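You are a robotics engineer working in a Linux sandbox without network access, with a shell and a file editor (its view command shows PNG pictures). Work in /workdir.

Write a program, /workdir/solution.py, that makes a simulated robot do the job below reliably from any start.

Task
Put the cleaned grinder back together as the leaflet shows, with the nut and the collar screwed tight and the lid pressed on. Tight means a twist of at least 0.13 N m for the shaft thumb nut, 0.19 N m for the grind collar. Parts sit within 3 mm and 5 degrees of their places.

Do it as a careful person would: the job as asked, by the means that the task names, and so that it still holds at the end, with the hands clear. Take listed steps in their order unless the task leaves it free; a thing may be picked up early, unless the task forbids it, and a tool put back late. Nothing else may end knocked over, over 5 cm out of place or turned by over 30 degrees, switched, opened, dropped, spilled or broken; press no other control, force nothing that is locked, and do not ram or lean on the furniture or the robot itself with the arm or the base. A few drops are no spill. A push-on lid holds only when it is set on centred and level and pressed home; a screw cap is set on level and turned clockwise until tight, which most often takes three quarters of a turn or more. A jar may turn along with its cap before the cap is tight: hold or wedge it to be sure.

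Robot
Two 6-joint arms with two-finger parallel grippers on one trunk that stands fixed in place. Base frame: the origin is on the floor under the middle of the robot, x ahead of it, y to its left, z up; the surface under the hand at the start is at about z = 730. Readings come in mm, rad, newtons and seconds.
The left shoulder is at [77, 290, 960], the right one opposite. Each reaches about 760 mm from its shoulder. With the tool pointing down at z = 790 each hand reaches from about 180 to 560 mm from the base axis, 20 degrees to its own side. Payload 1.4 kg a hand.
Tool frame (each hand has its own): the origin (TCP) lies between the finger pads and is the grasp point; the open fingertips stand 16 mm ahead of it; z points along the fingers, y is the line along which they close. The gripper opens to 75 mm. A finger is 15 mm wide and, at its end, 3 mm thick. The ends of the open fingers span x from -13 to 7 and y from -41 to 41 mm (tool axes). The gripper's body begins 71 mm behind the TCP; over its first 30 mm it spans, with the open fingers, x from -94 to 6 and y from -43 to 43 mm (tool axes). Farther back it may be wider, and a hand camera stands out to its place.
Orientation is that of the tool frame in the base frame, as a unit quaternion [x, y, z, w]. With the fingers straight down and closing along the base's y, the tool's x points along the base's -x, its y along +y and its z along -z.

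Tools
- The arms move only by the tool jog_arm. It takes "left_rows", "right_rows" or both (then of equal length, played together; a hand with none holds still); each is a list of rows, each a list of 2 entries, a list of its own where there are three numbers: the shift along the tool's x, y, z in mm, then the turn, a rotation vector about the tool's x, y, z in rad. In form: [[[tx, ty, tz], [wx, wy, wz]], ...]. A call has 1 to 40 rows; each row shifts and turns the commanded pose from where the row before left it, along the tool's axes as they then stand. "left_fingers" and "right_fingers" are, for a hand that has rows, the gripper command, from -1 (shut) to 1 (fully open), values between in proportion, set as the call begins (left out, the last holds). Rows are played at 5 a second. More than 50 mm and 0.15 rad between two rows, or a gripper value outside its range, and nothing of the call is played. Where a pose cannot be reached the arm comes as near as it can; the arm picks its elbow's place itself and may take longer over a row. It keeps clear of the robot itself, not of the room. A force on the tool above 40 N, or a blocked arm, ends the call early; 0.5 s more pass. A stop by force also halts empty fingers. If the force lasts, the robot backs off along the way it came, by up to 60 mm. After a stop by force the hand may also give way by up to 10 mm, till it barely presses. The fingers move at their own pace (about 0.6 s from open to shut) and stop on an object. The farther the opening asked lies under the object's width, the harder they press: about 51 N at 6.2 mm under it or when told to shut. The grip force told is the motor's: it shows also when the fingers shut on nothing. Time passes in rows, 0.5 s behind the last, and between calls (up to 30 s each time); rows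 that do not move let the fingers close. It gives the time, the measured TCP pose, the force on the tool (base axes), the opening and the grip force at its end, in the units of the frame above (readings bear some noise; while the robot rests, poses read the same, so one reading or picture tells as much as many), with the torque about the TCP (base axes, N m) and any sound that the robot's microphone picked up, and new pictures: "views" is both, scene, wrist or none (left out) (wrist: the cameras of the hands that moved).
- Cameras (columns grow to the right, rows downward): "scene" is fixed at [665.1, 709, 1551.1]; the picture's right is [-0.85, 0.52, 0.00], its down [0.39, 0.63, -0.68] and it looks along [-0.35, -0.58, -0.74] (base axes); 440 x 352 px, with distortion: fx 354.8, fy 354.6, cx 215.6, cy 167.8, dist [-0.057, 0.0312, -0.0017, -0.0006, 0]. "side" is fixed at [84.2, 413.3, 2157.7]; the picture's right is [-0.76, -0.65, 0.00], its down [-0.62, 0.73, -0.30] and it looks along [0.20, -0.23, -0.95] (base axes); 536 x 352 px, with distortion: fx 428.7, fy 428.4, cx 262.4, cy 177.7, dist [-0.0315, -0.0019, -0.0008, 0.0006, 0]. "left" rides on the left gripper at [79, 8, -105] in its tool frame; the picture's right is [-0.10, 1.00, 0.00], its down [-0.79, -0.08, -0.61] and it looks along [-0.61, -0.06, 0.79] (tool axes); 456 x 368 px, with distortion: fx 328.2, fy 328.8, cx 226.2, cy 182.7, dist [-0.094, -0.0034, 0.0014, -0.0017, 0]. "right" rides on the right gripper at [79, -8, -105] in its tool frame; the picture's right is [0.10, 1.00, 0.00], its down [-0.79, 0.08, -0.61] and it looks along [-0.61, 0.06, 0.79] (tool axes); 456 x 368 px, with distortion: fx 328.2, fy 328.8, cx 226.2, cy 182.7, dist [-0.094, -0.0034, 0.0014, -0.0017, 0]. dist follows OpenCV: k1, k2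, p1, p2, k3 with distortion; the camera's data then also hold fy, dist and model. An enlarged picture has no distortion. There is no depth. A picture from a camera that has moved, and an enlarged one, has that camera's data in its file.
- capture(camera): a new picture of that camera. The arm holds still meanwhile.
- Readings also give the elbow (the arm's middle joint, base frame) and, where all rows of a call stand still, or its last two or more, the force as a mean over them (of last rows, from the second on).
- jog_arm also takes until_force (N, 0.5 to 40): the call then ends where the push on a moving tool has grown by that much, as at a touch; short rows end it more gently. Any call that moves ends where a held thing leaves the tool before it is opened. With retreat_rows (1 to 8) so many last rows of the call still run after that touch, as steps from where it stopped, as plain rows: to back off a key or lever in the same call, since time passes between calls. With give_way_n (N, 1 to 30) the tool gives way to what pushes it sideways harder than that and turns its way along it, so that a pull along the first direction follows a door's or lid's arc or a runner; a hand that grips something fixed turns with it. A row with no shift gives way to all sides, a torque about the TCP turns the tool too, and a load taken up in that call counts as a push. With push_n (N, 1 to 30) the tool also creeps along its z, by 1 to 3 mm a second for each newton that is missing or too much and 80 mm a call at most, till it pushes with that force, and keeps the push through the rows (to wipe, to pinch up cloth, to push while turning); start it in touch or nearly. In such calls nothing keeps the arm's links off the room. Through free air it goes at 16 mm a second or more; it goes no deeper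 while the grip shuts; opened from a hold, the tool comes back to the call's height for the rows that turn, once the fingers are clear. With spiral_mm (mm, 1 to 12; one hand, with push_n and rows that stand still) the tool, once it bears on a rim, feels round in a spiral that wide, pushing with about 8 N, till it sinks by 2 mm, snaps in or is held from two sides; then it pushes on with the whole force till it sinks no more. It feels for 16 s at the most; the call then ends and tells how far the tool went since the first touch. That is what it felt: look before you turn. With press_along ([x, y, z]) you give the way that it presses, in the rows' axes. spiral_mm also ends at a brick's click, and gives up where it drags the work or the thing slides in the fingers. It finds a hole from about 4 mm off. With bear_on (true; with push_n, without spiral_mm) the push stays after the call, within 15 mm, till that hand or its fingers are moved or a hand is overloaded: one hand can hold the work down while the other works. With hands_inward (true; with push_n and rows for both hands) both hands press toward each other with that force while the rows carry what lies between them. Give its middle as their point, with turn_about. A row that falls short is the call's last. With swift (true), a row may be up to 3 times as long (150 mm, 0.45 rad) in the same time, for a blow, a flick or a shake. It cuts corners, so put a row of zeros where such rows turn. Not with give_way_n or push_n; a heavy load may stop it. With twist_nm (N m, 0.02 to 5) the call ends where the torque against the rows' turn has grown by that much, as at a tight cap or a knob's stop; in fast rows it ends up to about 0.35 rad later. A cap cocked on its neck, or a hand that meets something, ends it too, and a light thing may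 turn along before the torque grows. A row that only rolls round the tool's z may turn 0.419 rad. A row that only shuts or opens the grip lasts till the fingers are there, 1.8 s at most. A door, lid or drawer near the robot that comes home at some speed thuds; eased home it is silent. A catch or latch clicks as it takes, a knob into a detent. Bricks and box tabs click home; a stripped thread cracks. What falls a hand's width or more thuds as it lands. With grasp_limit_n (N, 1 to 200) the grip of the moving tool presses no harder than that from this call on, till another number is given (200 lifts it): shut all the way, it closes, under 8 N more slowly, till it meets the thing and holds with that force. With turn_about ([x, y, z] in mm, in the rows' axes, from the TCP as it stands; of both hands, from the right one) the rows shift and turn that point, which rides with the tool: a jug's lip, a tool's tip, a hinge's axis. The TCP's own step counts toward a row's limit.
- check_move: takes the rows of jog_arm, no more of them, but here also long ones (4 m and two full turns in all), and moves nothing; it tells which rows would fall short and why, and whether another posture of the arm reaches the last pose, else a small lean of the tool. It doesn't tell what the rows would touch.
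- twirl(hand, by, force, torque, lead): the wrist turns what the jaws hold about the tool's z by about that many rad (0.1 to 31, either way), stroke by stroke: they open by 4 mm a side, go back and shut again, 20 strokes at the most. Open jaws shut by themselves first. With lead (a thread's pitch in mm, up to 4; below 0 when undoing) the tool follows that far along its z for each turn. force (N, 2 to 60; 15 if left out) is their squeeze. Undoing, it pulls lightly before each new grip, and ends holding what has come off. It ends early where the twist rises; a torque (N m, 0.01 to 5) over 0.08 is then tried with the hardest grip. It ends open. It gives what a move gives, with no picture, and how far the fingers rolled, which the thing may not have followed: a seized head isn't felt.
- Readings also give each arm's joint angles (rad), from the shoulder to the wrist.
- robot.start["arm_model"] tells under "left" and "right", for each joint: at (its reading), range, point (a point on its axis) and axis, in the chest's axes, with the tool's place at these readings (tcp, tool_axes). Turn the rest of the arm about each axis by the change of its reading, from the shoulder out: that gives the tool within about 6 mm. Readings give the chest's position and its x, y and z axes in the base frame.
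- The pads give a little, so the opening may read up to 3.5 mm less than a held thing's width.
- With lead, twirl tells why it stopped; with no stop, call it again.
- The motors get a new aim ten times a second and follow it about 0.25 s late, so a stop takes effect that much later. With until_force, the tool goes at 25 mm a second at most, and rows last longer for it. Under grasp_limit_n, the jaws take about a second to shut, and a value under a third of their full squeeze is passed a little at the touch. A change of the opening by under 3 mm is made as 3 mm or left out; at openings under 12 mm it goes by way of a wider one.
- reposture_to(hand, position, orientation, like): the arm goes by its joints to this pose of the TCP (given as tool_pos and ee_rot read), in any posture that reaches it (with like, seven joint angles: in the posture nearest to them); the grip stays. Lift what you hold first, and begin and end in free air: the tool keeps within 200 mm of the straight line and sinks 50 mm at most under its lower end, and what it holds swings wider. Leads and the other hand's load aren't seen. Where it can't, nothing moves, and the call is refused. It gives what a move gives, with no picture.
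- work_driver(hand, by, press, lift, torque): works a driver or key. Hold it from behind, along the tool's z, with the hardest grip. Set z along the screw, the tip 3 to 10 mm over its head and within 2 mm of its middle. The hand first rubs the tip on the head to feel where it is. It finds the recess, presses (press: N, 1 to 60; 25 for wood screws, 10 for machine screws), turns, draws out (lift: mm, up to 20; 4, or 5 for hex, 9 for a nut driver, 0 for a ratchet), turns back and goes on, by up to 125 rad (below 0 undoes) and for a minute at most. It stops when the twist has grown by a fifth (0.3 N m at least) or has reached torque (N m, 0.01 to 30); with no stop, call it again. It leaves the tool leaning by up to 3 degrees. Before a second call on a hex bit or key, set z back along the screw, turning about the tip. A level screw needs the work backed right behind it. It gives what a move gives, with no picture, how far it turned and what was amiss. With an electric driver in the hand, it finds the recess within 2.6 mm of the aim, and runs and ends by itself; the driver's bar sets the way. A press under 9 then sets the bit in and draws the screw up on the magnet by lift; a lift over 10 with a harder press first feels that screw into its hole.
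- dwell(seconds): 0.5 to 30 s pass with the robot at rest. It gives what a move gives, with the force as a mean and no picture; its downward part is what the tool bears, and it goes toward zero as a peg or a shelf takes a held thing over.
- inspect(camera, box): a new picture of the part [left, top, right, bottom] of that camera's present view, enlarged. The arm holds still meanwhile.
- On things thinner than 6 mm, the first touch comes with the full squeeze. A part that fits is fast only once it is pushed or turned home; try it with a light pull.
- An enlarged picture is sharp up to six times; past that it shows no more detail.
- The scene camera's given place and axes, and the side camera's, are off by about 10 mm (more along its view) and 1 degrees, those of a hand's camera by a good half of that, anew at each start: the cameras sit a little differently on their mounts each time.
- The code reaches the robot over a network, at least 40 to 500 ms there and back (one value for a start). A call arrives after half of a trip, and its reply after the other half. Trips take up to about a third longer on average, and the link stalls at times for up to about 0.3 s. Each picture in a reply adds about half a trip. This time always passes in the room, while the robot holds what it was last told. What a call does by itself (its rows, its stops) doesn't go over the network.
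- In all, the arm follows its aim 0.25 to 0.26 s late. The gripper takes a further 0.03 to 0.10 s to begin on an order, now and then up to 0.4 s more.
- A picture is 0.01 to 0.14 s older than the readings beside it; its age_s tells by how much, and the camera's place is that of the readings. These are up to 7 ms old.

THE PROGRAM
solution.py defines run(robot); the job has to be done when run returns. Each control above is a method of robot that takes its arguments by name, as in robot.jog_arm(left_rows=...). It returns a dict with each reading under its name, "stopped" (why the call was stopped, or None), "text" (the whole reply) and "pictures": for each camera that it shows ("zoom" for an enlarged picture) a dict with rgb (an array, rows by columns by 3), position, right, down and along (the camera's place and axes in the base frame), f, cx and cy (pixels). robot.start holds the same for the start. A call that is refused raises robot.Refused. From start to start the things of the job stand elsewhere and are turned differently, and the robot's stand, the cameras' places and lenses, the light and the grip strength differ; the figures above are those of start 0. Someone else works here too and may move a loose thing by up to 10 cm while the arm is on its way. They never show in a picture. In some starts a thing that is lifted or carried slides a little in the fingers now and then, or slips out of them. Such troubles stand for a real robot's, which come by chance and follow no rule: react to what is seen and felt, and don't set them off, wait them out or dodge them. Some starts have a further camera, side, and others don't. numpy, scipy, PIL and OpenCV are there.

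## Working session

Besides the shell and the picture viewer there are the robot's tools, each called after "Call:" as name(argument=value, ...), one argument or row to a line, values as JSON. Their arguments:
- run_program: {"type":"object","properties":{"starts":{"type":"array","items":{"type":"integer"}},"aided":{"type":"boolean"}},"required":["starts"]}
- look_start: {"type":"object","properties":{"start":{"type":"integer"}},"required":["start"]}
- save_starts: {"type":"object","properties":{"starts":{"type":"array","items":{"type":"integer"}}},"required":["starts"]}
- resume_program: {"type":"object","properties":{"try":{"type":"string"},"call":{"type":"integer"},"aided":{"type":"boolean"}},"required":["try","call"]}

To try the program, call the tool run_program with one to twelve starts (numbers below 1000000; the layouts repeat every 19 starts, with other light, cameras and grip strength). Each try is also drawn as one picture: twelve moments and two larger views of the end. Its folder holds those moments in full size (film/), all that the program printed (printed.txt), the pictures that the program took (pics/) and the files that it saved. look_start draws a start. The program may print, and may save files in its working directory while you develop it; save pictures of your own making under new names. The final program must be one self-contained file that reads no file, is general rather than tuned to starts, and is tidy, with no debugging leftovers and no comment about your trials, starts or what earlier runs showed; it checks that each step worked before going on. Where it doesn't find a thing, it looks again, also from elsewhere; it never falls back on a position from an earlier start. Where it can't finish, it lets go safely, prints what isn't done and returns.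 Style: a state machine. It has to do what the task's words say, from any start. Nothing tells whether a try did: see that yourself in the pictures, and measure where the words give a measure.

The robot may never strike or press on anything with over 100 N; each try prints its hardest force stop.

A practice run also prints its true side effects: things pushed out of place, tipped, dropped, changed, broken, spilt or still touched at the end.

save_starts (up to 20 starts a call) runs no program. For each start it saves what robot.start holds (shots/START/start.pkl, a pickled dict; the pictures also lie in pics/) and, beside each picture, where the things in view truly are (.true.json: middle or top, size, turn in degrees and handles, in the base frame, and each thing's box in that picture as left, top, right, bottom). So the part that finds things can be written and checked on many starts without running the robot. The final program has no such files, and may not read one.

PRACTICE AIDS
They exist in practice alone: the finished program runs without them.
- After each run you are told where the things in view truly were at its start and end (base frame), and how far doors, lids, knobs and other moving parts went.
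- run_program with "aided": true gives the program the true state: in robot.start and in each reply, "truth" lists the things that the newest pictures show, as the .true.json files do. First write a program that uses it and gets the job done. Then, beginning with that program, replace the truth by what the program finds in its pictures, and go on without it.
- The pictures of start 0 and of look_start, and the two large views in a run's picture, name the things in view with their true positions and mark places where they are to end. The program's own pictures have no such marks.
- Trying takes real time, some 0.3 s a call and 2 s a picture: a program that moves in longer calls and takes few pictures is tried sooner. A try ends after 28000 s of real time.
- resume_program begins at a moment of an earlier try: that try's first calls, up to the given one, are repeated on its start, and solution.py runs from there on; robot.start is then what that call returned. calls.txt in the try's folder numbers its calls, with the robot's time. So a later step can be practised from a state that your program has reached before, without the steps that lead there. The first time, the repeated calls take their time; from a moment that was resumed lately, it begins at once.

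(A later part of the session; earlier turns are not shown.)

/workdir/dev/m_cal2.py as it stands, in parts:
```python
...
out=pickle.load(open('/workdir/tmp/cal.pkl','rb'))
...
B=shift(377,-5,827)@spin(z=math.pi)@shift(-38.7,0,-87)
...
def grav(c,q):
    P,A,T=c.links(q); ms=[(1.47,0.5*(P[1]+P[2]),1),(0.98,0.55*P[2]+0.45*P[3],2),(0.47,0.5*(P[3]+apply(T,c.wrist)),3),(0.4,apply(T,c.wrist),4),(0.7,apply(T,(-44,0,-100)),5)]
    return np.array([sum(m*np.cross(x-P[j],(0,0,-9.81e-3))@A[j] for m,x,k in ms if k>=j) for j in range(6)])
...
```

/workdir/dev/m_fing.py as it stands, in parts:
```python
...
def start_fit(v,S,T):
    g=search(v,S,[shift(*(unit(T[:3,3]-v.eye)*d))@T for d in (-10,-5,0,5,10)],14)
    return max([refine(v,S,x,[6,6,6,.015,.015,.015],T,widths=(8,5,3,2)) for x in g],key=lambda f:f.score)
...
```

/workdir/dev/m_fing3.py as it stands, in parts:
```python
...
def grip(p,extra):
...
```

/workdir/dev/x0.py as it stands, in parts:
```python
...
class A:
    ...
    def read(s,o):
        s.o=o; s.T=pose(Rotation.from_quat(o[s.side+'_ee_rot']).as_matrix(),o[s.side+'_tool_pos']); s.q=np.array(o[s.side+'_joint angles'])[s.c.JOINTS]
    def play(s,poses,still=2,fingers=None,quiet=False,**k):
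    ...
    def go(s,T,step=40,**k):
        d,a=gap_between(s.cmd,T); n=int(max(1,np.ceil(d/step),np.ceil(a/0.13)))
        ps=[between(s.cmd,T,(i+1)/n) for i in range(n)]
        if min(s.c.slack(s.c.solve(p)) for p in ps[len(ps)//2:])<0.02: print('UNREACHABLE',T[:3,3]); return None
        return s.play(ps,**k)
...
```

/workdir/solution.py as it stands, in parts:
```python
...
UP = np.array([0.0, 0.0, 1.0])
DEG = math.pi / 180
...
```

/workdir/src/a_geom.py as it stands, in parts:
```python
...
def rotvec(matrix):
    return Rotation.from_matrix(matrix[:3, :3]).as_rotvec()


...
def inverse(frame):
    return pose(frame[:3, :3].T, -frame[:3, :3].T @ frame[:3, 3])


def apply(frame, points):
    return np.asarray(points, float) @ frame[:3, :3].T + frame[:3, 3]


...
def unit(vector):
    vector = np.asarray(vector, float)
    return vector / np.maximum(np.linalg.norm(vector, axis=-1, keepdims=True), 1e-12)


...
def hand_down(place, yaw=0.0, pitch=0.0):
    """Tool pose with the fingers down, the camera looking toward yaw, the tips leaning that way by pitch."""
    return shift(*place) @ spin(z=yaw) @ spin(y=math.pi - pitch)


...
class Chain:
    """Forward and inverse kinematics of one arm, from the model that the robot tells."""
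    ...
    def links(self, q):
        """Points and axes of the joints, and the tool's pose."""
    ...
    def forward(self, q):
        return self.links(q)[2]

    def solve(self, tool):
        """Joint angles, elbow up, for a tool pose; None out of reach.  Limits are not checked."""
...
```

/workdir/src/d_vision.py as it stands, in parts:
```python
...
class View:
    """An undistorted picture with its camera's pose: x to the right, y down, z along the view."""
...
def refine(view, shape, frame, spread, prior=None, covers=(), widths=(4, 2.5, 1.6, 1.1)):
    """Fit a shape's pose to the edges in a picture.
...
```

View /workdir/tmp/a.png

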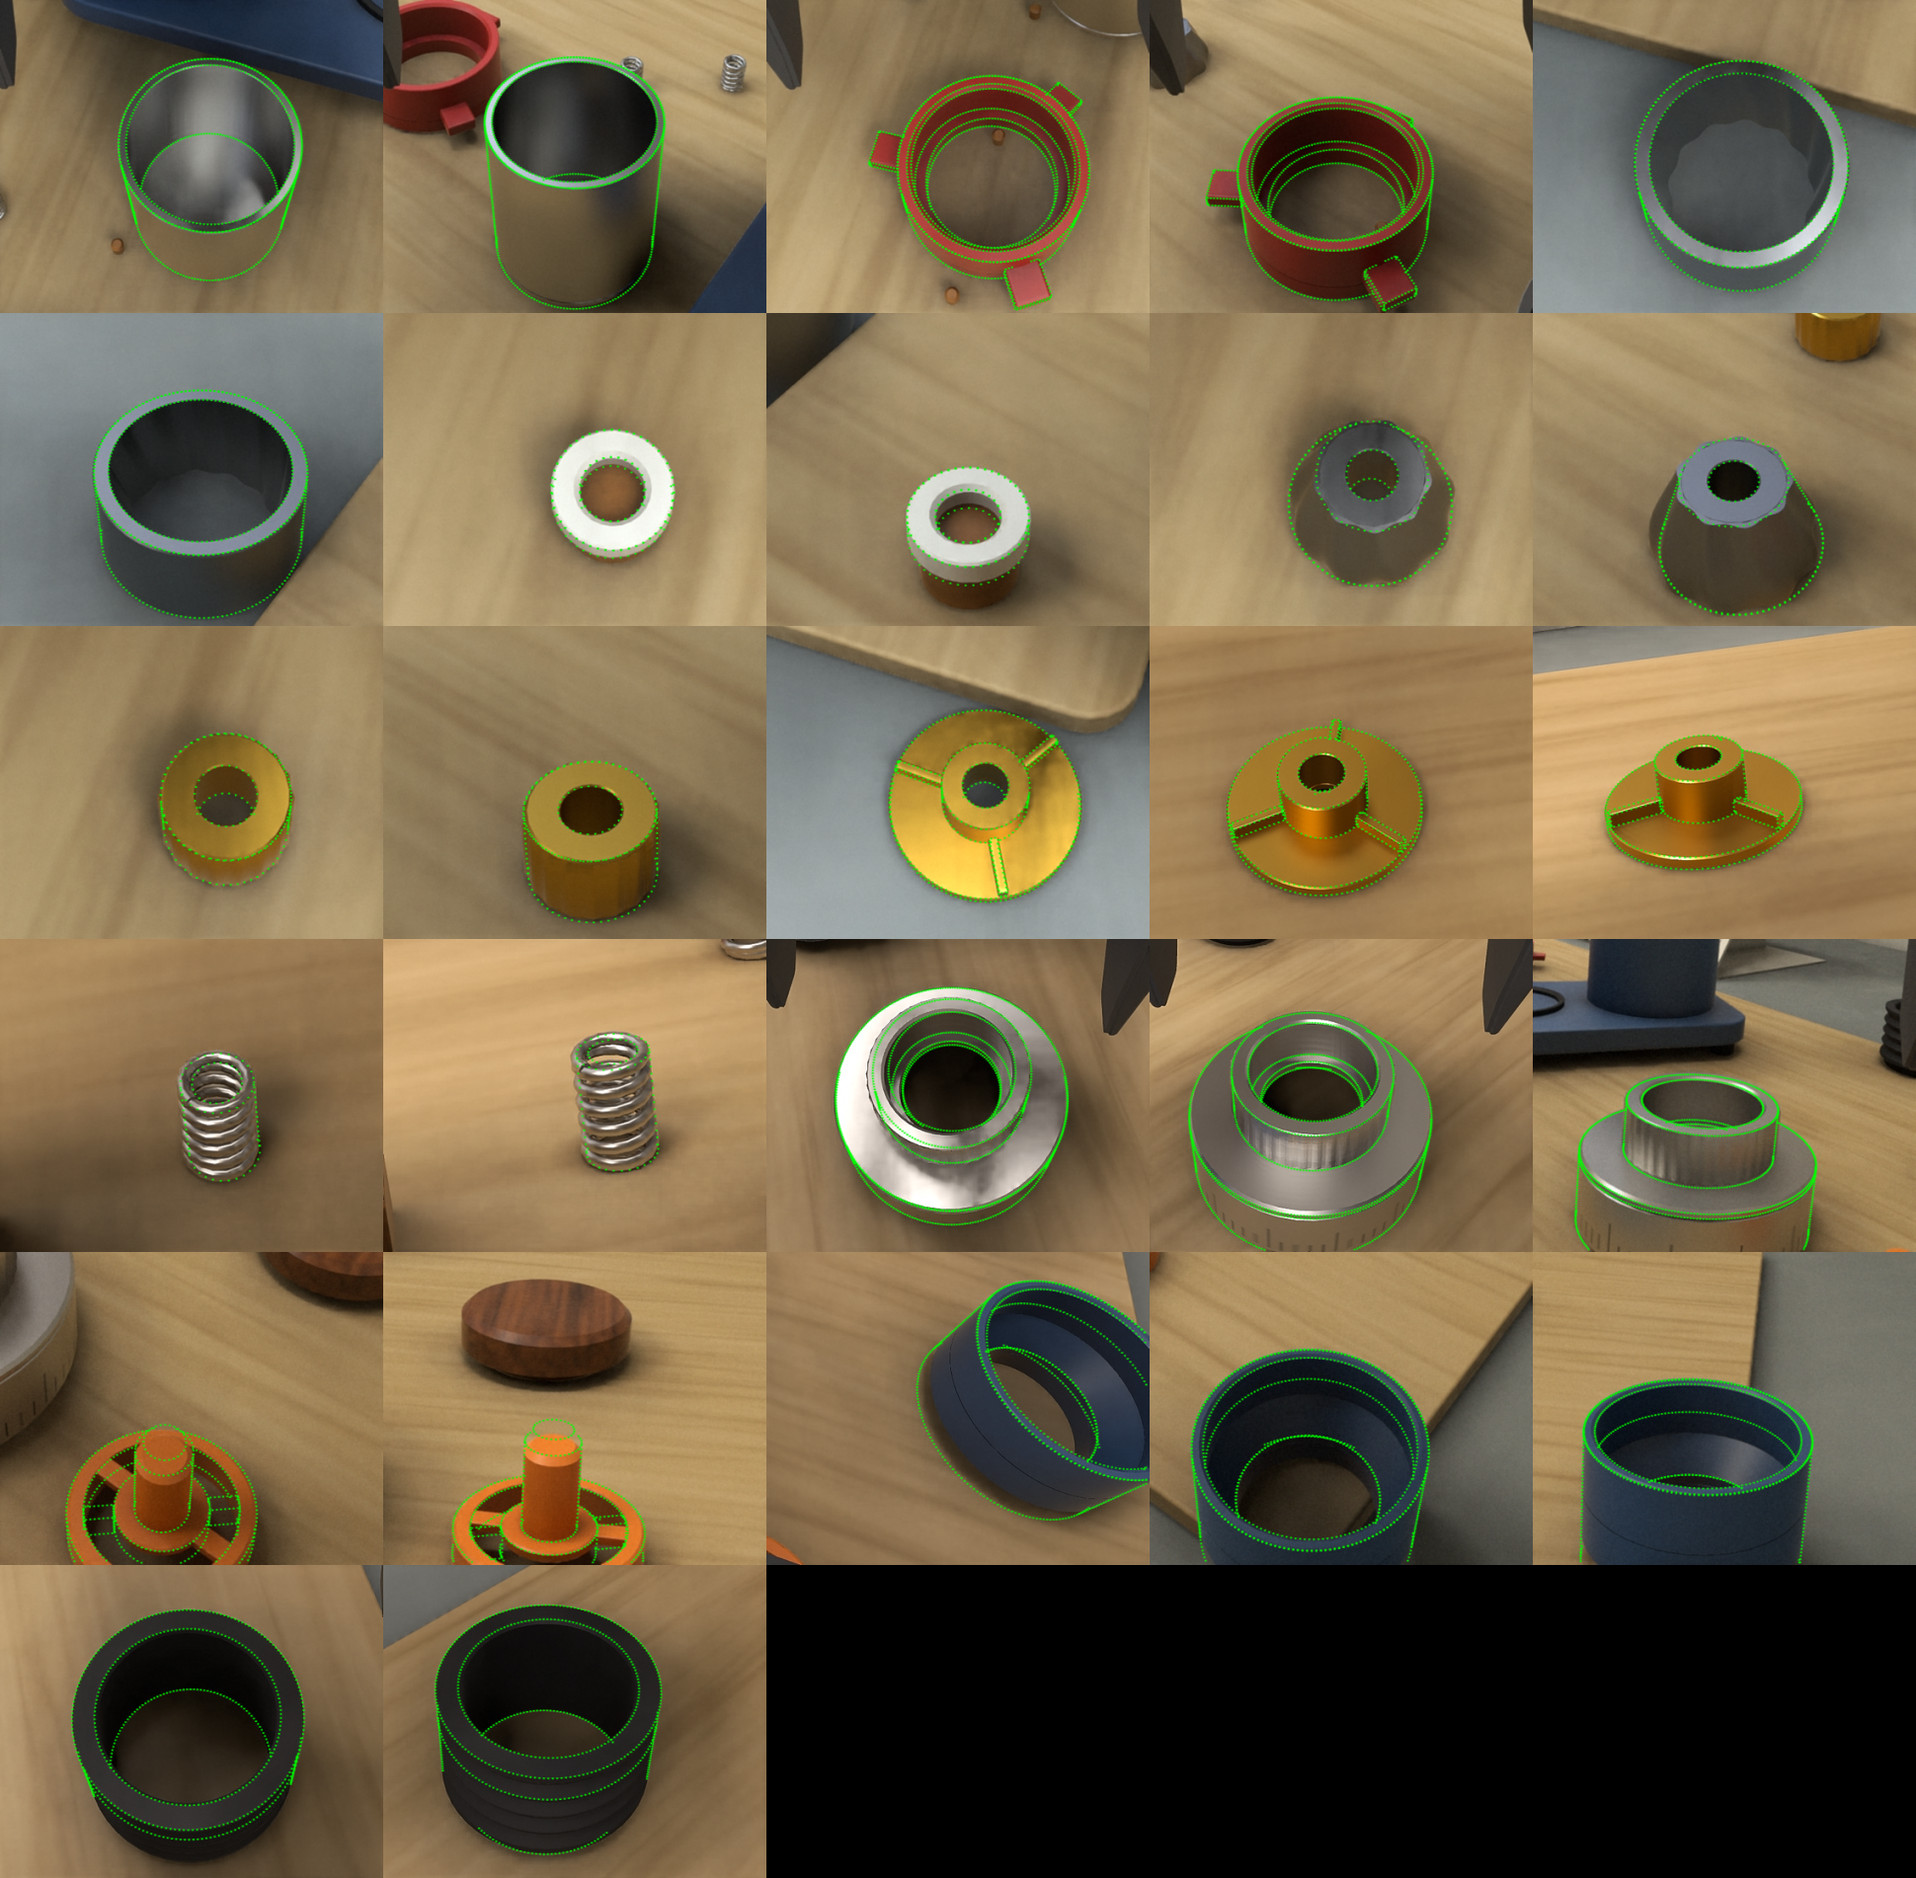

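```bash
cd /workdir; cat > dev/t.py <<'E'
exec(open('/workdir/dev/m_fing3.py').read().split("\nif __name__")[0])
par=pickle.load(open('tmp/fing4.pkl','rb'))[0]; S=grip(par,(75,1))
d=pickle.load(open('/workdir/shots/0/start.pkl','rb'))
CH={s:Chain(d['arm_model'][s],np.array([0,0,960.])) for s in ('left','right')}
for run in ('010_start11','010_start18'):
  log=pickle.load(open(f'runs/{run}/log.pkl','rb'))
  for s in ('left','right'):
    E=[e for e in log if e['side']==s and e['cam']==s]
    M=[inverse(e['T'])@View(e['pic']).told for e in E]; A=np.array([np.r_[m[:3,3],rotvec(inverse(M[0])@m)/DEG] for m in M]); print(run,s,len(E),'mount',A.mean(0),A.std(0))
    A=np.array([np.r_[(m:=inverse(e['T'])@CH[s].forward(e['q']))[:3,3],rotvec(m)/DEG] for e in E]); print('  fk',A.mean(0),A.std(0))
    R=[]
    for e in E:
        if e['box'][2]-e['box'][0]>400 and len(R)<8:
            v=View(e['pic']); v.frame=inverse(e['T'])@v.told; f=start_fit(v,S,np.eye(4)); f=refine(v,S,f.frame,[6,6,6,.007,.007,.007],np.eye(4)); R.append(np.r_[f.frame[:3,3],rotvec(f.frame)/DEG,f.score])
    if R: print('  fingers',np.mean(R,0),np.std(R,0),len(R))
print([ (e['tag'],[int(b) for b in e['box']]) for e in log[:6]]); print(log[0]['T'],log[0]['pic']['position'],log[0]['pic']['right'])
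E
python3 dev/t.py; cat dev/m_cal.py; python3 dev/m_cal2.py | grep -A1 all
```

```text
010_start11 left 56 mount [  79.62    7.86 -105.69    0.02    0.04    0.02] [0.39 0.25 0.21 0.05 0.05 0.05]
  fk [ 0.01 -0.05 -0.12 -0.   -0.    0.01] [0.27 0.29 0.26 0.06 0.06 0.05]
010_start11 right 26 mount [  79.29   -7.79 -103.98    0.04   -0.05   -0.05] [0.3  0.27 0.19 0.05 0.06 0.05]
  fk [ 0.15 -0.07  0.1   0.01  0.02 -0.01] [0.21 0.24 0.26 0.08 0.07 0.06]
010_start18 left 56 mount [  78.5     8.3  -105.46    0.06    0.01   -0.02] [0.33 0.41 0.25 0.05 0.05 0.05]
  fk [ 0.01 -0.08 -0.12  0.   -0.02  0.  ] [0.24 0.29 0.27 0.05 0.08 0.07]
010_start18 right 26 mount [  79.75   -8.15 -104.17   -0.03    0.02   -0.01] [0.49 0.3  0.25 0.05 0.05 0.04]
  fk [ 0.15  0.02  0.04 -0.01  0.    0.  ] [0.31 0.26 0.22 0.06 0.06 0.07]
[('cal', [85, 0, 360, 164]), ('cal', [65, 0, 357, 178]), ('cal', [49, 2, 299, 203]), ('cal', [142, 0, 414, 206]), ('cal', [0, 0, 353, 236]), ('cal', [115, 0, 455, 235])]
[[  -0.01    0.96    0.27  340.1 ]
 [   0.89    0.13   -0.44  120.1 ]
 [  -0.45    0.23   -0.86 1026.8 ]
 [   0.      0.      0.      1.  ]] [ 320.2  237.4 1083.4] [0.96 0.04 0.28]
__name__='x'
exec(open('/workdir/dev/m_body.py').read())
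par,fr=pickle.load(open('/workdir/tmp/body4.pkl','rb')); S=crown(par)
B=shift(377,-5,827)@spin(z=math.pi)@shift(-38.7,0,-87)
out={}
for run in sorted(glob.glob('/workdir/runs/010*')):
    log=pickle.load(open(run+'/log.pkl','rb')); res=[]
    for e in log:
        v=View(e['pic'])
        g=search(v,S,[shift(*(unit(B[:3,3]+(0,0,120)-v.eye)*d))@B for d in (-24,-12,0,12,24)],45)
        f=max([refine(v,S,x,[30,30,30,.1,.1,.1],widths=(8,5,3,2,1.4,1.1)) for x in g],key=lambda f:f.score)
        f=refine(v,S,f.frame,[30,30,30,.1,.1,.1])
        res.append(dict(side=e['side'],tag=e['tag'],q=e['q'],qc=e['qc'],T=e['T'],cmd=e['cmd'],told=v.told,F=f.frame,score=f.score,info=f.info))
    out[run]=res; print(np.array([r['score'] for r in res]))
pickle.dump(out,open('/workdir/tmp/cal.pkl','wb'))
start11 left 26 all rms [0.46 0.37 0.39 0.15 0.1  0.15]
    off [-2.62  0.79 -0.5   2.2  -2.37 -3.02] k [0.   0.44 2.39 3.88 0.52 0.  ] cam [-3.05  0.23 -3.75] [ 0.21 -0.21  1.91] scale% -0.66 base [10.94  4.68 -1.93] [-0.08 -0.76 -2.25] bl [-1.83 -0.22  0.19  0.48  0.74 -0.49]
--
start11 right 26 all rms [0.41 0.56 0.38 0.13 0.1  0.12]
    off [-1.47  0.13 -0.21  2.24  0.02 -0.34] k [0.   0.25 1.61 3.23 2.12 0.  ] cam [-2.31  0.87 -0.69] [ 0.09 -0.27 -0.31] scale% -0.01 base [ 6.55 -3.28 -1.6 ] [-0.13 -0.18  1.35] bl [-2.12 -0.1  -0.07 -0.04 -0.41 -0.17]
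--
start18 left 25 all rms [0.46 0.65 0.48 0.14 0.11 0.12]
    off [-2.02  0.22 -0.4   1.62 -1.09 -0.26] k [0.   0.92 2.47 2.94 0.27 0.  ] cam [-11.08  -1.54  11.64] [-0.04  0.5   0.34] scale% -0.42 base [ 8.51  3.17 -3.59] [-0.06 -0.6  -1.79] bl [-2.26 -0.43 -0.07 -0.36 -0.31  0.36]
--
start18 right 26 all rms [0.31 0.57 0.26 0.09 0.1  0.12]
    off [-0.23 -0.18  0.27 -2.04 -0.57  2.22] k [ 0.    0.98  0.58  4.9  13.48  0.  ] cam [ 0.23 -0.67 -1.44] [0.02 0.62 1.49] scale% -0.65 base [ 1.18 -3.47  0.4 ] [-0.04 -0.5   0.1 ] bl [-0.92  0.01 -0.02 -0.48  0.08  0.61]
```

```bash
cd /workdir; cat > dev/m_cal3.py <<'E'
exec(open('/workdir/dev/m_cal2.py').read().split('for run,res')[0])
par,fp,fo=pickle.load(open('tmp/fing4.pkl','rb'))
eye={o[1]:inverse(fp[o[1]][0])@o[0].frame for o in fo[16:]}
D={}
for run,res in out.items():
  n=int(run.split('start')[1])
  for side in ('left','right'):
    c=CH[side]; R=[r for r in res if r['side']==side and r['tag']=='cal' and r['score']>0.7]
    mount=eye[n,side]
    Q=np.array([r['q'] for r in R]); G=np.array([grav(c,q) for q in Q]); sg=np.array([np.sign(r['qc']-r['q']) for r in R])
    TT=[B@inverse(r['F'])@r['told']@inverse(mount) for r in R]
    dq=np.array([c.solve(t) for t in TT])-Q
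    D[n,side]=(Q,G,sg,TT,dq,R,mount)
    if __name__=='__main__':
      print(n,side,'dq mean',dq.mean(0)*1000,'sd',dq.std(0)*1000,' qsd',Q.std(0),'G',G.mean(0),G.std(0))
      for j in range(6):
        X=np.c_[Q-Q.mean(0),G[:,j]-G[:,j].mean(),sg[:,j],np.ones(len(Q))]; sd=np.r_[[0.05]*6,0.02,0.01,1]
        w=np.linalg.solve(X.T@X/0.002**2+np.diag(sd**-2.),X.T@dq[:,j]/0.002**2); print('   ',j,w*1000,'res',((X@w-dq[:,j]).std()*1000).round(1))
E
python3 dev/m_cal3.py; python3 - <<'E'
import pickle
d=pickle.load(open('/workdir/shots/0/start.pkl','rb')); print(d['arm_model']['left']); print(d['arm_model']['right'])
E
```

```text
11 left dq mean [ -31.33   37.29  -39.85   60.45  -47.   -114.08] sd [ 7.49 18.88 34.34 21.11 10.11  8.66]  qsd [0.39 0.34 0.42 0.26 0.35 0.84] G [ 0.    6.38  5.29  0.38  0.14 -0.  ] [0.   2.6  0.27 0.24 0.14 0.  ]
    0 [-15.02  21.92   0.8   -0.59  10.47   0.34   0.    -1.93 -30.73] res 3.1
    1 [-11.57 288.86 -46.07 -31.02 -28.13   1.13 -38.78  -3.58  36.74] res 4.7
    2 [  7.82 -54.5   30.35 -21.48  62.87  -2.02 -19.75  -5.29 -38.63] res 13.4
    3 [ 20.94  19.27 -20.82   8.96 -65.18   2.52  -8.64  -6.55  60.45] res 6.4
    4 [ 14.68  27.05  13.7   15.54  -1.66   4.31  10.72  -0.46 -47.  ] res 2.4
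    5 [ -25.39  -11.21  -41.93  -30.03   23.      3.03    0.01   -0.71 -114.02] res 3.7
11 right dq mean [-16.94  32.16 -35.57  48.95  -1.15 -32.75] sd [ 7.48  9.55 20.25 14.58  7.43  7.65]  qsd [0.3  0.33 0.41 0.29 0.37 0.92] G [ 0.    6.14  5.41  0.49  0.05 -0.  ] [0.   2.5  0.25 0.25 0.15 0.  ]
    0 [-23.36  25.88  19.88  18.11  12.97   0.27   0.    -2.78 -17.36] res 3.1
    1 [-13.74   7.83 -25.61  -2.    -9.58   0.83  -2.83  -0.34  32.24] res 4.5
    2 [ 13.13  34.06  75.23  27.25  14.72  -1.01  30.19   0.22 -35.47] res 5.2
    3 [ 25.05  -4.03 -37.8  -17.23 -39.06   2.05 -11.26   1.98  48.34] res 3.3
    4 [ 6.73 28.13 28.28 30.2  -2.05  2.14  1.6  -0.67 -1.2 ] res 3.3
    5 [-39.31  23.44  17.33  14.14  23.49   0.18  -0.06  -1.18 -33.02] res 5.1
18 left dq mean [-25.16  25.56 -27.15  44.38 -24.16 -36.78] sd [ 7.46 15.7  28.24 16.75  9.01  8.81]  qsd [0.39 0.34 0.42 0.25 0.35 0.86] G [ 0.    6.46  5.28  0.36  0.15 -0.  ] [0.   2.61 0.26 0.24 0.14 0.  ]
    0 [ -4.16  23.64   0.7   -0.05   1.31   1.21   0.    -2.58 -24.85] res 3.1
    1 [-20.2  188.17 -41.93 -31.39 -15.57   0.28 -24.84  -0.78  25.71] res 4.8
    2 [ 20.36 -31.77  51.76  -5.29  52.1   -4.66 -21.64  -5.08 -27.35] res 9.8
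    3 [  2.83   2.27 -42.05 -20.79 -46.99   2.48  -4.34  -1.24  44.23] res 5.9
    4 [ 14.84  23.97  11.43  14.    -6.96   4.43   8.    -0.5  -24.22] res 2.1
    5 [ -3.64  -0.02 -25.37 -18.92   6.42   2.96   0.02  -1.66 -37.11] res 3.6
18 right dq mean [ -0.49 -37.73  28.7  -17.43  -4.48  70.54] sd [14.07  8.24 12.57 17.    7.81 14.39]  qsd [0.3  0.33 0.41 0.29 0.37 0.92] G [ 0.    6.15  5.4   0.49  0.05 -0.  ] [0.   2.51 0.25 0.26 0.15 0.  ]
    0 [36.93  5.83  4.08  7.73  6.54 -0.35  0.   -1.1  -0.15] res 4.3
    1 [ -4.03 -50.53  67.78  51.26   7.56  -0.67  14.83  -0.74 -37.73] res 4.2
    2 [ 13.64 -56.56 -98.19 -82.08  -7.69  -0.09 -39.55  -1.63  28.58] res 4.5
    3 [-25.75 -29.28  23.76   4.1   13.96   0.59 -21.14  -1.58 -17.43] res 4.3
    4 [13.44 17.14 16.16 13.14 41.54 -0.67 81.92 -1.4  -4.7 ] res 3.5
    5 [45.    1.5   3.29 13.61 -0.57  0.71 -0.17  0.37 70.54] res 3.3
{'at': [0.51836, 0.24941, 0.0, 1.42105, 1.49051, 1.5694, 0.51889], 'range': [[-2.58309, 3.01942], [-1.53589, 2.05949], [0.0, 0.0], [0.03491, 3.05433], [-1.53589, 1.53589], [0.03491, 3.10669], [-2.05949, 2.05949]], 'point': [[60.0, 300.0, -40.9], [77.4, 290.1, 0.0], [77.4, 290.1, 0.0], [134.0, 257.8, 255.8], [350.9, 134.0, 291.2], [384.0, 115.2, 216.4], [349.0, 135.0, 181.9]], 'axis': [[0.0, 0.0, -1.0], [0.4955, 0.8686, 0.0], [0.0, 0.0, 0.0], [0.4955, 0.8686, 0.0], [0.4955, 0.8686, 0.0], [0.8684, -0.4954, -0.0194], [0.0176, -0.0084, 0.9998]], 'slides': [False, False, False, False, False, False, False], 'tcp': [302.7, 136.1, 51.7], 'tool_axes': [[-0.9998, -0.0004, 0.0176], [-0.0003, 1.0, 0.0084], [-0.0176, 0.0084, -0.9998]]}
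{'at': [0.70372, 0.16458, 0.0, 1.51948, 1.45648, 1.57429, 0.70005], 'range': [[-2.58309, 3.01942], [-1.53589, 2.05949], [0.0, 0.0], [0.03491, 3.05433], [-1.53589, 1.53589], [0.03491, 3.10669], [-2.05949, 2.05949]], 'point': [[60.0, -300.0, -40.9], [75.2, -287.0, 0.0], [75.2, -287.0, 0.0], [108.2, -259.0, 260.4], [299.0, -97.1, 292.3], [329.2, -71.5, 218.4], [299.2, -97.2, 183.0]], 'axis': [[0.0, 0.0, 1.0], [-0.6471, 0.7624, 0.0], [0.0, 0.0, 0.0], [-0.6471, 0.7624, 0.0], [-0.6471, 0.7624, 0.0], [-0.7624, -0.6471, -0.001], [0.003, -0.0019, -1.0]], 'slides': [False, False, False, False, False, False, False], 'tcp': [255.5, -97.6, 51.9], 'tool_axes': [[-1.0, -0.0037, -0.003], [-0.0037, 1.0, -0.002], [0.003, -0.0019, -1.0]]}
```

```bash
cd /workdir; cat > dev/t.py <<'E'
__name__='x'
exec(open('/workdir/dev/m_cal3.py').read())
for k,(Q,G,sg,TT,dq,R,mount) in D.items():
    A=np.array([np.r_[(m:=inverse(r['T'])@t)[:3,3],rotvec(m)/DEG] for r,t in zip(R,TT)])
    Bs=np.array([np.r_[t[:3,3]-r['T'][:3,3],rotvec(t@inverse(r['T']))/DEG] for r,t in zip(R,TT)])
    print(k,'tool',A.mean(0),A.std(0),'base',Bs.mean(0),Bs.std(0))
    if k==(11,'left'):
        for q,a,b,d in zip(Q,A,Bs,dq): print('   ',q,a,b,(d*1000).round())
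E
python3 dev/t.py
```

```text
(11, 'left') tool [ 2.91  5.77 -0.73  2.08  0.2   3.71] [4.71 2.89 2.07 1.69 1.72 0.79] base [ 2.1   6.82 -1.19 -0.19  0.72 -4.29] [2.69 3.47 2.36 1.62 1.58 0.68]
    [ 0.55 -0.1   1.78  0.97  1.34 -0.89] [7.05 1.39 0.47 3.14 0.16 3.82] [ 1.43  6.25 -3.28  1.17  1.14 -4.66] [ -33.   26.  -22.   52.  -44. -110.]
    [ 0.56 -0.1   1.87  0.83  1.39 -0.26] [ 7.7   7.3  -0.18  2.71  1.74  4.3 ] [ 1.33  9.71 -4.08  1.25  1.06 -5.12] [ -38.   23.  -18.   48.  -54. -119.]
    [-0.13 -0.08  2.17  0.75  0.77 -1.08] [-0.3   4.22 -0.96  2.53 -1.88  2.73] [ 3.57  2.39  0.6  -1.71 -1.28 -3.59] [ -29.   51.  -40.   61.  -57. -119.]
    [ 0.08 -0.05  2.08  0.95  0.77 -1.09] [ 0.97  5.04 -4.86  2.26 -1.84  2.87] [ 4.22  5.4   1.74 -2.28 -1.08 -3.22] [ -43.   47.  -40.   72.  -52. -139.]
    [0.61 0.31 1.68 1.04 1.49 1.91] [-7.45  6.02 -0.4  -3.04  0.78  4.08] [-3.71  8.79 -0.93  0.31  2.58 -4.44] [ -29.   26.  -31.   55.  -29. -106.]
    [ 0.67  0.55  1.11  1.43  1.38 -0.91] [ 7.08  3.49 -0.25  3.17 -0.23  3.86] [ 3.52  6.95 -1.3  -0.54  2.44 -4.33] [ -28.   34.  -46.   63.  -35. -105.]
    [ 0.67  0.64  0.91  1.47  1.48 -0.52] [6.94 6.05 0.35 2.96 1.05 4.28] [ 3.15  8.54 -1.48  0.07  2.49 -4.69] [ -26.   39.  -57.   67.  -37. -105.]
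    [ 0.69 -0.18  2.17  0.64  1.4  -0.56] [10.22  2.96 -0.21  3.12  1.02  4.46] [ 0.63  9.62 -4.5   1.54  0.98 -5.24] [ -42.   16.   -7.   45.  -52. -123.]
    [1.09 0.49 1.44 1.21 2.23 1.27] [ 1.22 13.13  6.96 -1.98  2.5   6.25] [-0.18 14.38 -3.94  4.43  4.27 -3.35] [ -26.   11.   -3.   29.  -28. -107.]
    [ 0.33 -0.53  2.29  0.79  1.2  -0.49] [ 6.61  3.41 -0.32  3.04  0.66  3.73] [-0.47  6.32 -3.9   0.49  0.41 -4.81] [ -51.   28.   -9.   41.  -66. -130.]
    [ 0.53  0.31  1.38  1.18  1.37 -0.04] [ 4.51  8.56 -1.79  2.02  2.25  4.02] [ 1.02  9.72 -1.12  0.14  1.62 -4.76] [ -29.   28.  -32.   54.  -41. -108.]
    [ 0.09 -0.12  1.97  0.85  1.03 -0.63] [ 2.82  3.63 -1.13  3.15 -0.04  3.2 ] [ 0.91  4.45 -1.34 -0.76 -0.02 -4.43] [ -32.   36.  -29.   55.  -57. -114.]
    [-0.41 -0.12  1.82  1.41  0.88 -1.13] [-4.13  4.9  -0.91  2.9  -2.29  3.04] [ 5.89  1.78  2.   -2.64 -1.87 -3.53] [ -27.   53.  -40.   53.  -57. -118.]
    [ 0.19 -0.28  1.96  1.03  1.21 -0.17] [ 2.82  6.08 -1.3   2.66  1.54  3.62] [ 0.07  6.62 -1.7  -0.32  0.64 -4.69] [ -42.   33.  -22.   45.  -56. -119.]
    [-0.06  0.32  1.61  1.08  0.7  -1.43] [-1.76  6.88 -2.88  2.   -2.51  2.71] [ 6.58  2.09  3.31 -2.31 -1.16 -3.31] [ -22.   60.  -80.   95.  -49. -121.]
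    [ 0.72  0.42  1.11  1.37  1.52 -1.02] [ 7.5   0.61  1.57  3.38 -0.51  4.33] [ 2.23  6.87 -2.62  0.76  2.55 -4.84] [ -27.   27.  -35.   57.  -40. -106.]
    [ 0.46 -0.28  2.2   0.7   1.24 -0.85] [ 7.26  1.27 -0.1   3.18 -0.24  4.03] [ 0.56  6.41 -3.6   0.59  0.59 -5.07] [ -42.   26.  -14.   48.  -56. -124.]
    [0.78 0.14 1.69 0.86 1.44 0.05] [ 8.73 10.35 -0.78  1.65  2.55  4.37] [ 1.23 12.77 -4.39  1.6   1.07 -4.97] [ -33.   13.   -6.   44.  -44. -113.]
    [-0.54 -0.12  2.03  1.17  0.73 -1.24] [-4.7   6.17  0.32  2.62 -2.82  2.59] [ 7.17  2.1   2.09 -2.4  -2.45 -3.13] [ -23.   62.  -41.   55.  -60. -118.]
    [0.56 0.21 1.45 1.28 1.41 1.4 ] [-4.49  8.31 -2.69 -2.08  2.13  4.05] [-3.1   9.32  0.17  0.22  1.89 -4.66] [ -29.   28.  -34.   58.  -33. -108.]
    [ 0.61  0.3   1.66  0.76  1.5  -0.12] [7.02 9.18 0.61 2.3  2.23 4.28] [ 1.66 10.9  -3.54  1.23  1.84 -4.87] [ -31.   22.  -25.   51.  -43. -108.]
    [-0.07 -0.27  2.01  1.    1.05 -0.51] [ 1.48  3.04 -0.77  3.23  0.28  3.25] [ 0.32  3.34 -0.86 -1.04 -0.12 -4.47] [ -33.   37.  -25.   46.  -58. -113.]
    [ 0.45  0.77  0.82  1.4   1.34 -0.45] [ 4.11  7.57 -1.25  2.97  1.17  3.83] [ 3.5   7.93 -0.81 -0.74  1.92 -4.54] [ -25.   67. -115.   98.  -39. -103.]
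    [ 0.07  0.76  0.91  1.46  0.8  -1.78] [ 0.25  6.56 -3.02  1.25 -2.79  2.79] [ 6.51  0.86  3.01 -2.47 -0.49 -3.28] [ -18.   96. -165.  134.  -42. -108.]
    [-0.08  0.21  1.85  0.84  0.69 -1.02] [-1.28  5.41 -2.97  2.67 -1.66  2.59] [ 4.73  3.76  1.79 -2.   -1.24 -3.32] [ -24.   52.  -62.   82.  -53. -119.]
    [ 0.46  0.38  1.6   0.76  1.24 -0.23] [ 5.55  8.43 -2.38  2.23  1.83  3.35] [ 1.73  9.99 -2.15  0.41  0.99 -4.29] [ -30.   29.  -39.   64.  -40. -104.]
(11, 'right') tool [ 2.7  -5.65  1.02  0.17  1.47 -0.68] [4.41 3.13 2.06 1.61 1.08 0.93] base [ 1.75 -7.09 -2.82 -1.77  1.65  0.73] [1.09 2.7  2.01 0.91 0.24 0.18]
(18, 'left') tool [ 3.44  3.38 -0.97  1.1   0.36 -0.07] [3.91 2.52 1.9  1.15 1.06 0.57] base [ 0.33  6.11 -1.38 -0.18  1.48 -0.64] [1.44 2.42 1.48 1.1  0.47 0.25]
(18, 'right') tool [ 1.02  4.26 -5.8  -0.09 -1.17  3.85] [1.79 1.36 1.96 1.   0.69 0.61] base [-4.93  0.93  4.46  2.26 -0.07 -3.37] [1.79 3.31 1.57 0.95 0.65 0.53]
```

```bash
cd /workdir; cat > dev/m_cal4.py <<'E'
__name__='x'
exec(open('/workdir/dev/m_cal3.py').read())
def tw(w,p,at): return np.r_[np.cross(w,at-p),w]
sets=[]
for (n,side),(Q,G,sg,TT,dq,R,mount) in D.items():
    c=CH[side]; F={}; y=[]; q0=np.array([0,0,0,0,0,np.median(dq[:,5])])
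    for q,g,s,t,r in zip(Q,G,sg,TT,R):
        P,A,T=c.links(q+q0); at=apply(B,(0,0,140)); E=t@inverse(T)
        y.append(np.r_[apply(E,at)-at,rotvec(E)]+tw(A[5],P[5],at)*q0[5])
        J=[tw(A[j],P[j],at) for j in range(6)]; f={}
        f['off1']=J[:1]; f['off23']=J[1:3]; f['off456']=J[3:]
        f['k23']=[J[j]*g[j] for j in (1,2)]; f['k45']=[J[j]*g[j] for j in (3,4)]
        f['bl1']=[J[0]*s[0]]; f['bl']=[J[j]*s[j] for j in range(1,6)]
        f['gain123']=[J[j]*(q[j]-Q[:,j].mean()) for j in range(3)]; f['gain456']=[J[j]*(q[j]-Q[:,j].mean()) for j in range(3,6)]
        f['baseT']=[np.r_[e,0,0,0] for e in np.eye(3)]; f['baseR']=[tw(e,P[0],at) for e in np.eye(3)[:2]]
        f['len']=[np.r_[unit(P[2]-P[1]),0,0,0],np.r_[unit(P[3]-P[2]),0,0,0]]
        f['lat']=[np.r_[A[1],0,0,0]]; f['len1']=[np.r_[np.cross(A[1],UP),0,0,0]]
        f['wristT']=[np.r_[A[4],0,0,0],np.r_[np.cross(A[4],A[3]),0,0,0],np.r_[np.cross(A[4],A[5]),0,0,0]]
        f['tilt']=[tw(unit(np.cross(A[1],UP)),P[1],at),tw(unit(P[2]-P[1]),P[2],at),tw(np.cross(unit(P[2]-P[1]),A[1]),P[2],at),tw(unit(P[3]-P[2]),P[3],at),tw(np.cross(unit(P[3]-P[2]),A[1]),P[3],at),tw(np.cross(A[4],A[3]),P[4],at),tw(np.cross(A[4],A[5]),P[5],at)]
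        f['mountT']=[np.r_[e,0,0,0] for e in T[:3,:3].T]; f['mountR']=[tw(e,T[:3,3],at) for e in T[:3,:3].T[:2]]
        f['scale']=[np.r_[(T@mount)[:3,3]-at,0,0,0]]
        f['bodyT']=f['baseT']; f['bodyR']=[tw(UP,B[:3,3]+B[:3,0]*38.7,at)]
        for k in f: F.setdefault(k,[]).append(np.array(f[k]).T)
    sets.append((np.ravel(y),{k:np.vstack(v) for k,v in F.items()},(n,side)))
init=dict(off1=.02,off23=.02,off456=.04,k23=.002,k45=.01,bl1=.002,bl=.001,gain123=.005,gain456=.005,baseT=3,baseR=.005,len=2,lat=2,len1=2,wristT=1,tilt=.003,mountT=1,mountR=.003,scale=.005,nT=.4,nR=.002)
fixed=dict(bodyT=.4,bodyR=.004); keys=list(init)
def nll(z,show=False):
    s={**dict(zip(keys,np.exp(z))),**fixed}; tot=0
    for y,F,name in sets:
        X=np.hstack([F[k]*s[k] for k in F]); nz=np.tile([s['nT']]*3+[s['nR']]*3,len(y)//6); X=X/nz[:,None]; yy=y/nz
        H=X.T@X+np.eye(X.shape[1]); w=np.linalg.solve(H,X.T@yy)
        tot+=0.5*(yy@yy-w@X.T@yy+np.linalg.slogdet(H)[1])+np.log(nz).sum()
        if show:
            i=0; print(name,((yy-X@w)*nz).reshape(-1,6).std(0)*[1,1,1,57,57,57])
            for k in F:
                n=F[k].shape[1]; v=w[i:i+n]*s[k]; i+=n
                if abs(w[i-n:i]).max()>0.3: print('    ',k,v*(1000 if s[k]<0.2 and init.get(k,1)<0.2 else 1),end='')
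            print()
    return tot
r=optimize.minimize(nll,np.log([init[k] for k in keys]),method='L-BFGS-B',bounds=[(np.log(init[k])-5,np.log(init[k])+3) for k in keys])
print({k:float('%.2g'%v) for k,v in zip(keys,np.exp(r.x))},nll(r.x,True))
E
python3 dev/m_cal4.py
```

```text
(11, 'left') [0.43 0.44 0.33 0.1  0.06 0.12]
     off23 [10.41  6.3 ]     off456 [ 42.12 -43.06 -83.47]     k23 [0.67 0.28]     k45 [ 8.57 14.5 ]     bl1 [-2.42]     gain123 [-0.36  0.19 -0.15]     baseT [ 8.68  8.5  -2.94]     baseR [ -3.96 -22.34]     len [2.46 0.94]     len1 [4.73]     tilt [ 1.04  1.09  1.53 -0.08  0.89  0.07 -0.59]     mountT [-0.1   0.09 -0.03]     mountR [ 0.25 -3.96]     bodyR [0.]
(11, 'right') [0.5  0.55 0.38 0.11 0.07 0.14]
     off23 [3.91 6.22]     off456 [ 42.04   0.07 -15.6 ]     k23 [0.35 0.16]     k45 [ 4.03 18.82]     bl1 [-2.15]     bl [-0.02  0.02 -0.03 -0.04  0.  ]     baseT [10.06 -1.28 -1.63]     baseR [  0.96 -12.53]     len [2.04 0.34]     len1 [1.57]     tilt [-0.2  -0.64  0.05  0.65 -0.33  0.99  0.05]     mountT [ 0.22 -0.07 -0.22]     mountR [ 0.21 -3.17]     scale [1.59]
(18, 'left') [0.42 0.5  0.45 0.1  0.09 0.11]
     off23 [ 0.48 12.32]     off456 [ 27.34 -21.1  -12.52]     k23 [1.   0.12]     k45 [ 6.78 14.64]     bl1 [-2.35]     bl [-0.1   0.1  -0.01 -0.07 -0.  ]     gain123 [-1.46  0.52  0.46]     baseT [ 5.93  6.04 -2.29]     baseR [ -1.98 -17.02]     len [2.26 1.6 ]     len1 [3.]     tilt [-1.14  1.92 -1.1  -0.54  1.31  0.49 -0.86]     mountT [-0.1   0.16  0.01]     mountR [ 0.17 -4.42]
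(18, 'right') [0.42 0.59 0.41 0.09 0.07 0.11]
     off23 [2.63 5.74]     off456 [-35.92 -11.39  72.9 ]     k23 [0.44 0.02]     k45 [ 0.75 15.16]     bl1 [-0.79]     bl [-0.06  0.13 -0.03  0.02  0.02]     gain123 [0.15 0.25 0.72]     baseT [-7.45 -5.31  1.46]     baseR [-4.14 -9.23]     len [2.34 0.24]     tilt [ 0.4  -1.16  0.38  0.81  0.12  0.95 -0.17]     mountT [ 0.14 -0.1  -0.09]     mountR [-0.2 -2.5]     scale [2.94]
{'off1': 0.00014, 'off23': 0.008, 'off456': 0.042, 'k23': 0.00066, 'k45': 0.012, 'bl1': 0.0021, 'bl': 0.00013, 'gain123': 0.0011, 'gain456': 3.4e-05, 'baseT': 6.0, 'baseR': 0.012, 'len': 1.9, 'lat': 0.013, 'len1': 3.1, 'wristT': 0.048, 'tilt': 0.0012, 'mountT': 0.22, 'mountR': 0.0026, 'scale': 0.0024, 'nT': 0.51, 'nR': 0.0019} -1612.6182510226645
```

```bash
cd /workdir; cat > dev/e_fric.py <<'E'
def run(robot):
    L=A(robot,'left'); R=A(robot,'right'); rec=[]
    def note(a,tag): rec.append(dict(tag=tag,T=a.T.copy(),q=a.q.copy(),cmd=a.cmd.copy(),F=a.o.get(a.side+'_contact_force'),Fm=a.o.get(a.side+'_mean force'),M=a.o.get(a.side+'_wrist_torque'),t=a.o['time']))
    def quat(T): return Rotation.from_matrix(T[:3,:3]).as_quat().tolist()
    t0=time.time()
    R.go(hand_down((300,-330,1000)))
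    note(L,'start')
    o=robot.reposture_to(hand='left',position=L.T[:3,3].tolist(),orientation=quat(L.T),like=L.o['left_joint angles']); print(o['text']); L.read(o); note(L,'repost')
    for k,T in enumerate((hand_down((400,150,960),-0.4),hand_down((600,330,850),0,35*DEG))):
        L.go(T); q0=L.c.solve(T); note(L,'go')
        step=np.array([.002,.004,.003,.003,.003,.003])
        for n in list(range(1,9))+list(range(7,-9,-1))+list(range(-7,1)):
            L.play([L.c.forward(q0+n*step)],still=0,quiet=True); note(L,'stair%d'%k)
        for s in (1,-1,1,-1):
            L.play([L.c.forward(q0-s*step*12*f) for f in (.5,1,1,.6,.3,.1,0)],still=0,quiet=True); note(L,'uni%d'%k)
            L.read(robot.dwell(seconds=0.5)); note(L,'dwell%d'%k)
        o=robot.reposture_to(hand='left',position=T[:3,3].tolist(),orientation=quat(T),like=L.o['left_joint angles']); L.read(o); note(L,'repost')
        for s in (1,-1):
            L.play([L.c.forward(q0-s*step*12*f) for f in (.5,1,1,.6,.3,.1,0)],still=2,quiet=True); note(L,'uni%d'%k)
    print('real',time.time()-t0,L.o['time'])
    pickle.dump(rec,open('rec.pkl','wb'))
E
cat src/a_geom.py dev/x0.py dev/e_fric.py > solution.py
```

```text
(no output)
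```

Call:
run_program(
  starts=[7],
)

```text
start 7: the program ran to its end; ended at 102 s after 90 calls; force stops 0; side effects: none; picture: runs/011_start7/film.png
truly, at the start (base frame, mm): blue grinder body middle [313.0, -20.0, 827.0], turned -91.0 degrees; catch cup middle [318.0, 86.0, 769.0], turned -47.0 degrees; grinder chute middle [207.0, 203.0, 757.0], turned 138.0 degrees; brass sweeper middle [211.0, 424.0, 736.0], turned 117.0 degrees; cone burr middle [363.0, 276.0, 748.0], turned -31.0 degrees; white spacer middle [325.0, 355.0, 750.0], turned -91.0 degrees; carrier spring middle [417.0, 77.0, 747.0], turned -23.0 degrees; carrier spring middle [279.0, 237.0, 747.0], turned 149.0 degrees; carrier spring middle [391.0, 110.0, 747.0], turned 26.0 degrees; red burr carrier middle [349.0, 179.0, 752.0], turned -88.0 degrees; ring burr middle [348.0, 426.0, 741.0], turned -57.0 degrees; orange bean guard middle [182.0, -314.0, 755.0], turned -90.0 degrees; blue hopper middle [266.0, -391.0, 758.0], turned 19.0 degrees; rubber bellows middle [420.0, -240.0, 759.0], turned -74.0 degrees; shaft thumb nut middle [422.0, 291.0, 746.0], turned -173.0 degrees; grind collar middle [280.0, -165.0, 762.0], turned 176.0 degrees
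truly, at the end (base frame, mm): blue grinder body middle [313.0, -20.0, 827.0], turned -91.0 degrees; catch cup middle [318.0, 86.0, 769.0], turned -47.0 degrees; grinder chute middle [207.0, 203.0, 757.0], turned 138.0 degrees; brass sweeper middle [211.0, 424.0, 736.0], turned 117.0 degrees; cone burr middle [363.0, 276.0, 748.0], turned -31.0 degrees; white spacer middle [325.0, 355.0, 750.0], turned -91.0 degrees; carrier spring middle [417.0, 77.0, 747.0], turned -23.0 degrees; carrier spring middle [279.0, 237.0, 747.0], turned 149.0 degrees; carrier spring middle [391.0, 110.0, 747.0], turned 26.0 degrees; red burr carrier middle [349.0, 179.0, 752.0], turned -88.0 degrees; ring burr middle [348.0, 426.0, 741.0], turned -57.0 degrees; orange bean guard middle [182.0, -314.0, 755.0], turned -90.0 degrees; blue hopper middle [266.0, -391.0, 758.0], turned 19.0 degrees; rubber bellows middle [420.0, -240.0, 759.0], turned -74.0 degrees; shaft thumb nut middle [422.0, 291.0, 746.0], turned -173.0 degrees; grind collar middle [280.0, -165.0, 762.0], turned 176.0 degrees
right go [ 300. -330. 1000.] err [-2.1  0.  -1.5] rot [-0.34  0.34  0.11] F [0.8, 0.8, -0.5] stop None t 2.0
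time: 2.9
left_tool_pos: [286.9, 170.1, 1011.4]
left_ee_rot: [0.001, 1.0, -0.002, -0.001]
left_contact_force: [0.1, -0.2, -0.1]
left_wrist_torque: [0.0, 0.01, -0.03]
left_finger_gap: 75.2
left_grip_force: 0.2
left_joint angles: [0.445, 0.112, 0.0, 1.583, 1.447, 1.567, 0.443]
left_elbow: [104.9, 279.0, 1222.0]
right_tool_pos: [297.9, -330.0, 998.5]
right_ee_rot: [-0.001, 1.0, -0.003, -0.003]
right_contact_force: [0.6, -0.2, 1.1]
right_wrist_torque: [-0.01, 0.02, -0.02]
right_finger_gap: 75.2
right_grip_force: 0.0
right_joint angles: [-0.103, 0.047, 0.0, 1.705, 1.393, 1.576, -0.105]
right_elbow: [92.2, -303.1, 1224.1]
chest position: [0.0, -0.2, 960.0]
chest axes: [[1.0, 0.0, 0.0], [0.0, 1.0, 0.0], [0.0, 0.0, 1.0]]
left go [400. 150. 960.] err [-0.9 -1.3  0.9] rot [-0.05 -0.22  0.07] F [-2.2, 0.7, -1.0] stop None t 4.8
left go [600. 330. 850.] err [-0.4 -3.4  6. ] rot [ 0.03 -0.02 -0.47] F [0.2, 0.2, 1.2] stop None t 54.4
RESYNC [593.98 327.51 839.81] 13.478842792885004 0.029986432465664133 ["left joints allow a turn about the tool's z of: [1.92, -2.094]"] None
RESYNC [587.71 325.09 829.88] 12.116726686249022 0.03269200987646859 ["left joints allow a turn about the tool's z of: [2.094, -2.094]"] None
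real 54.94733238220215 102.0
```

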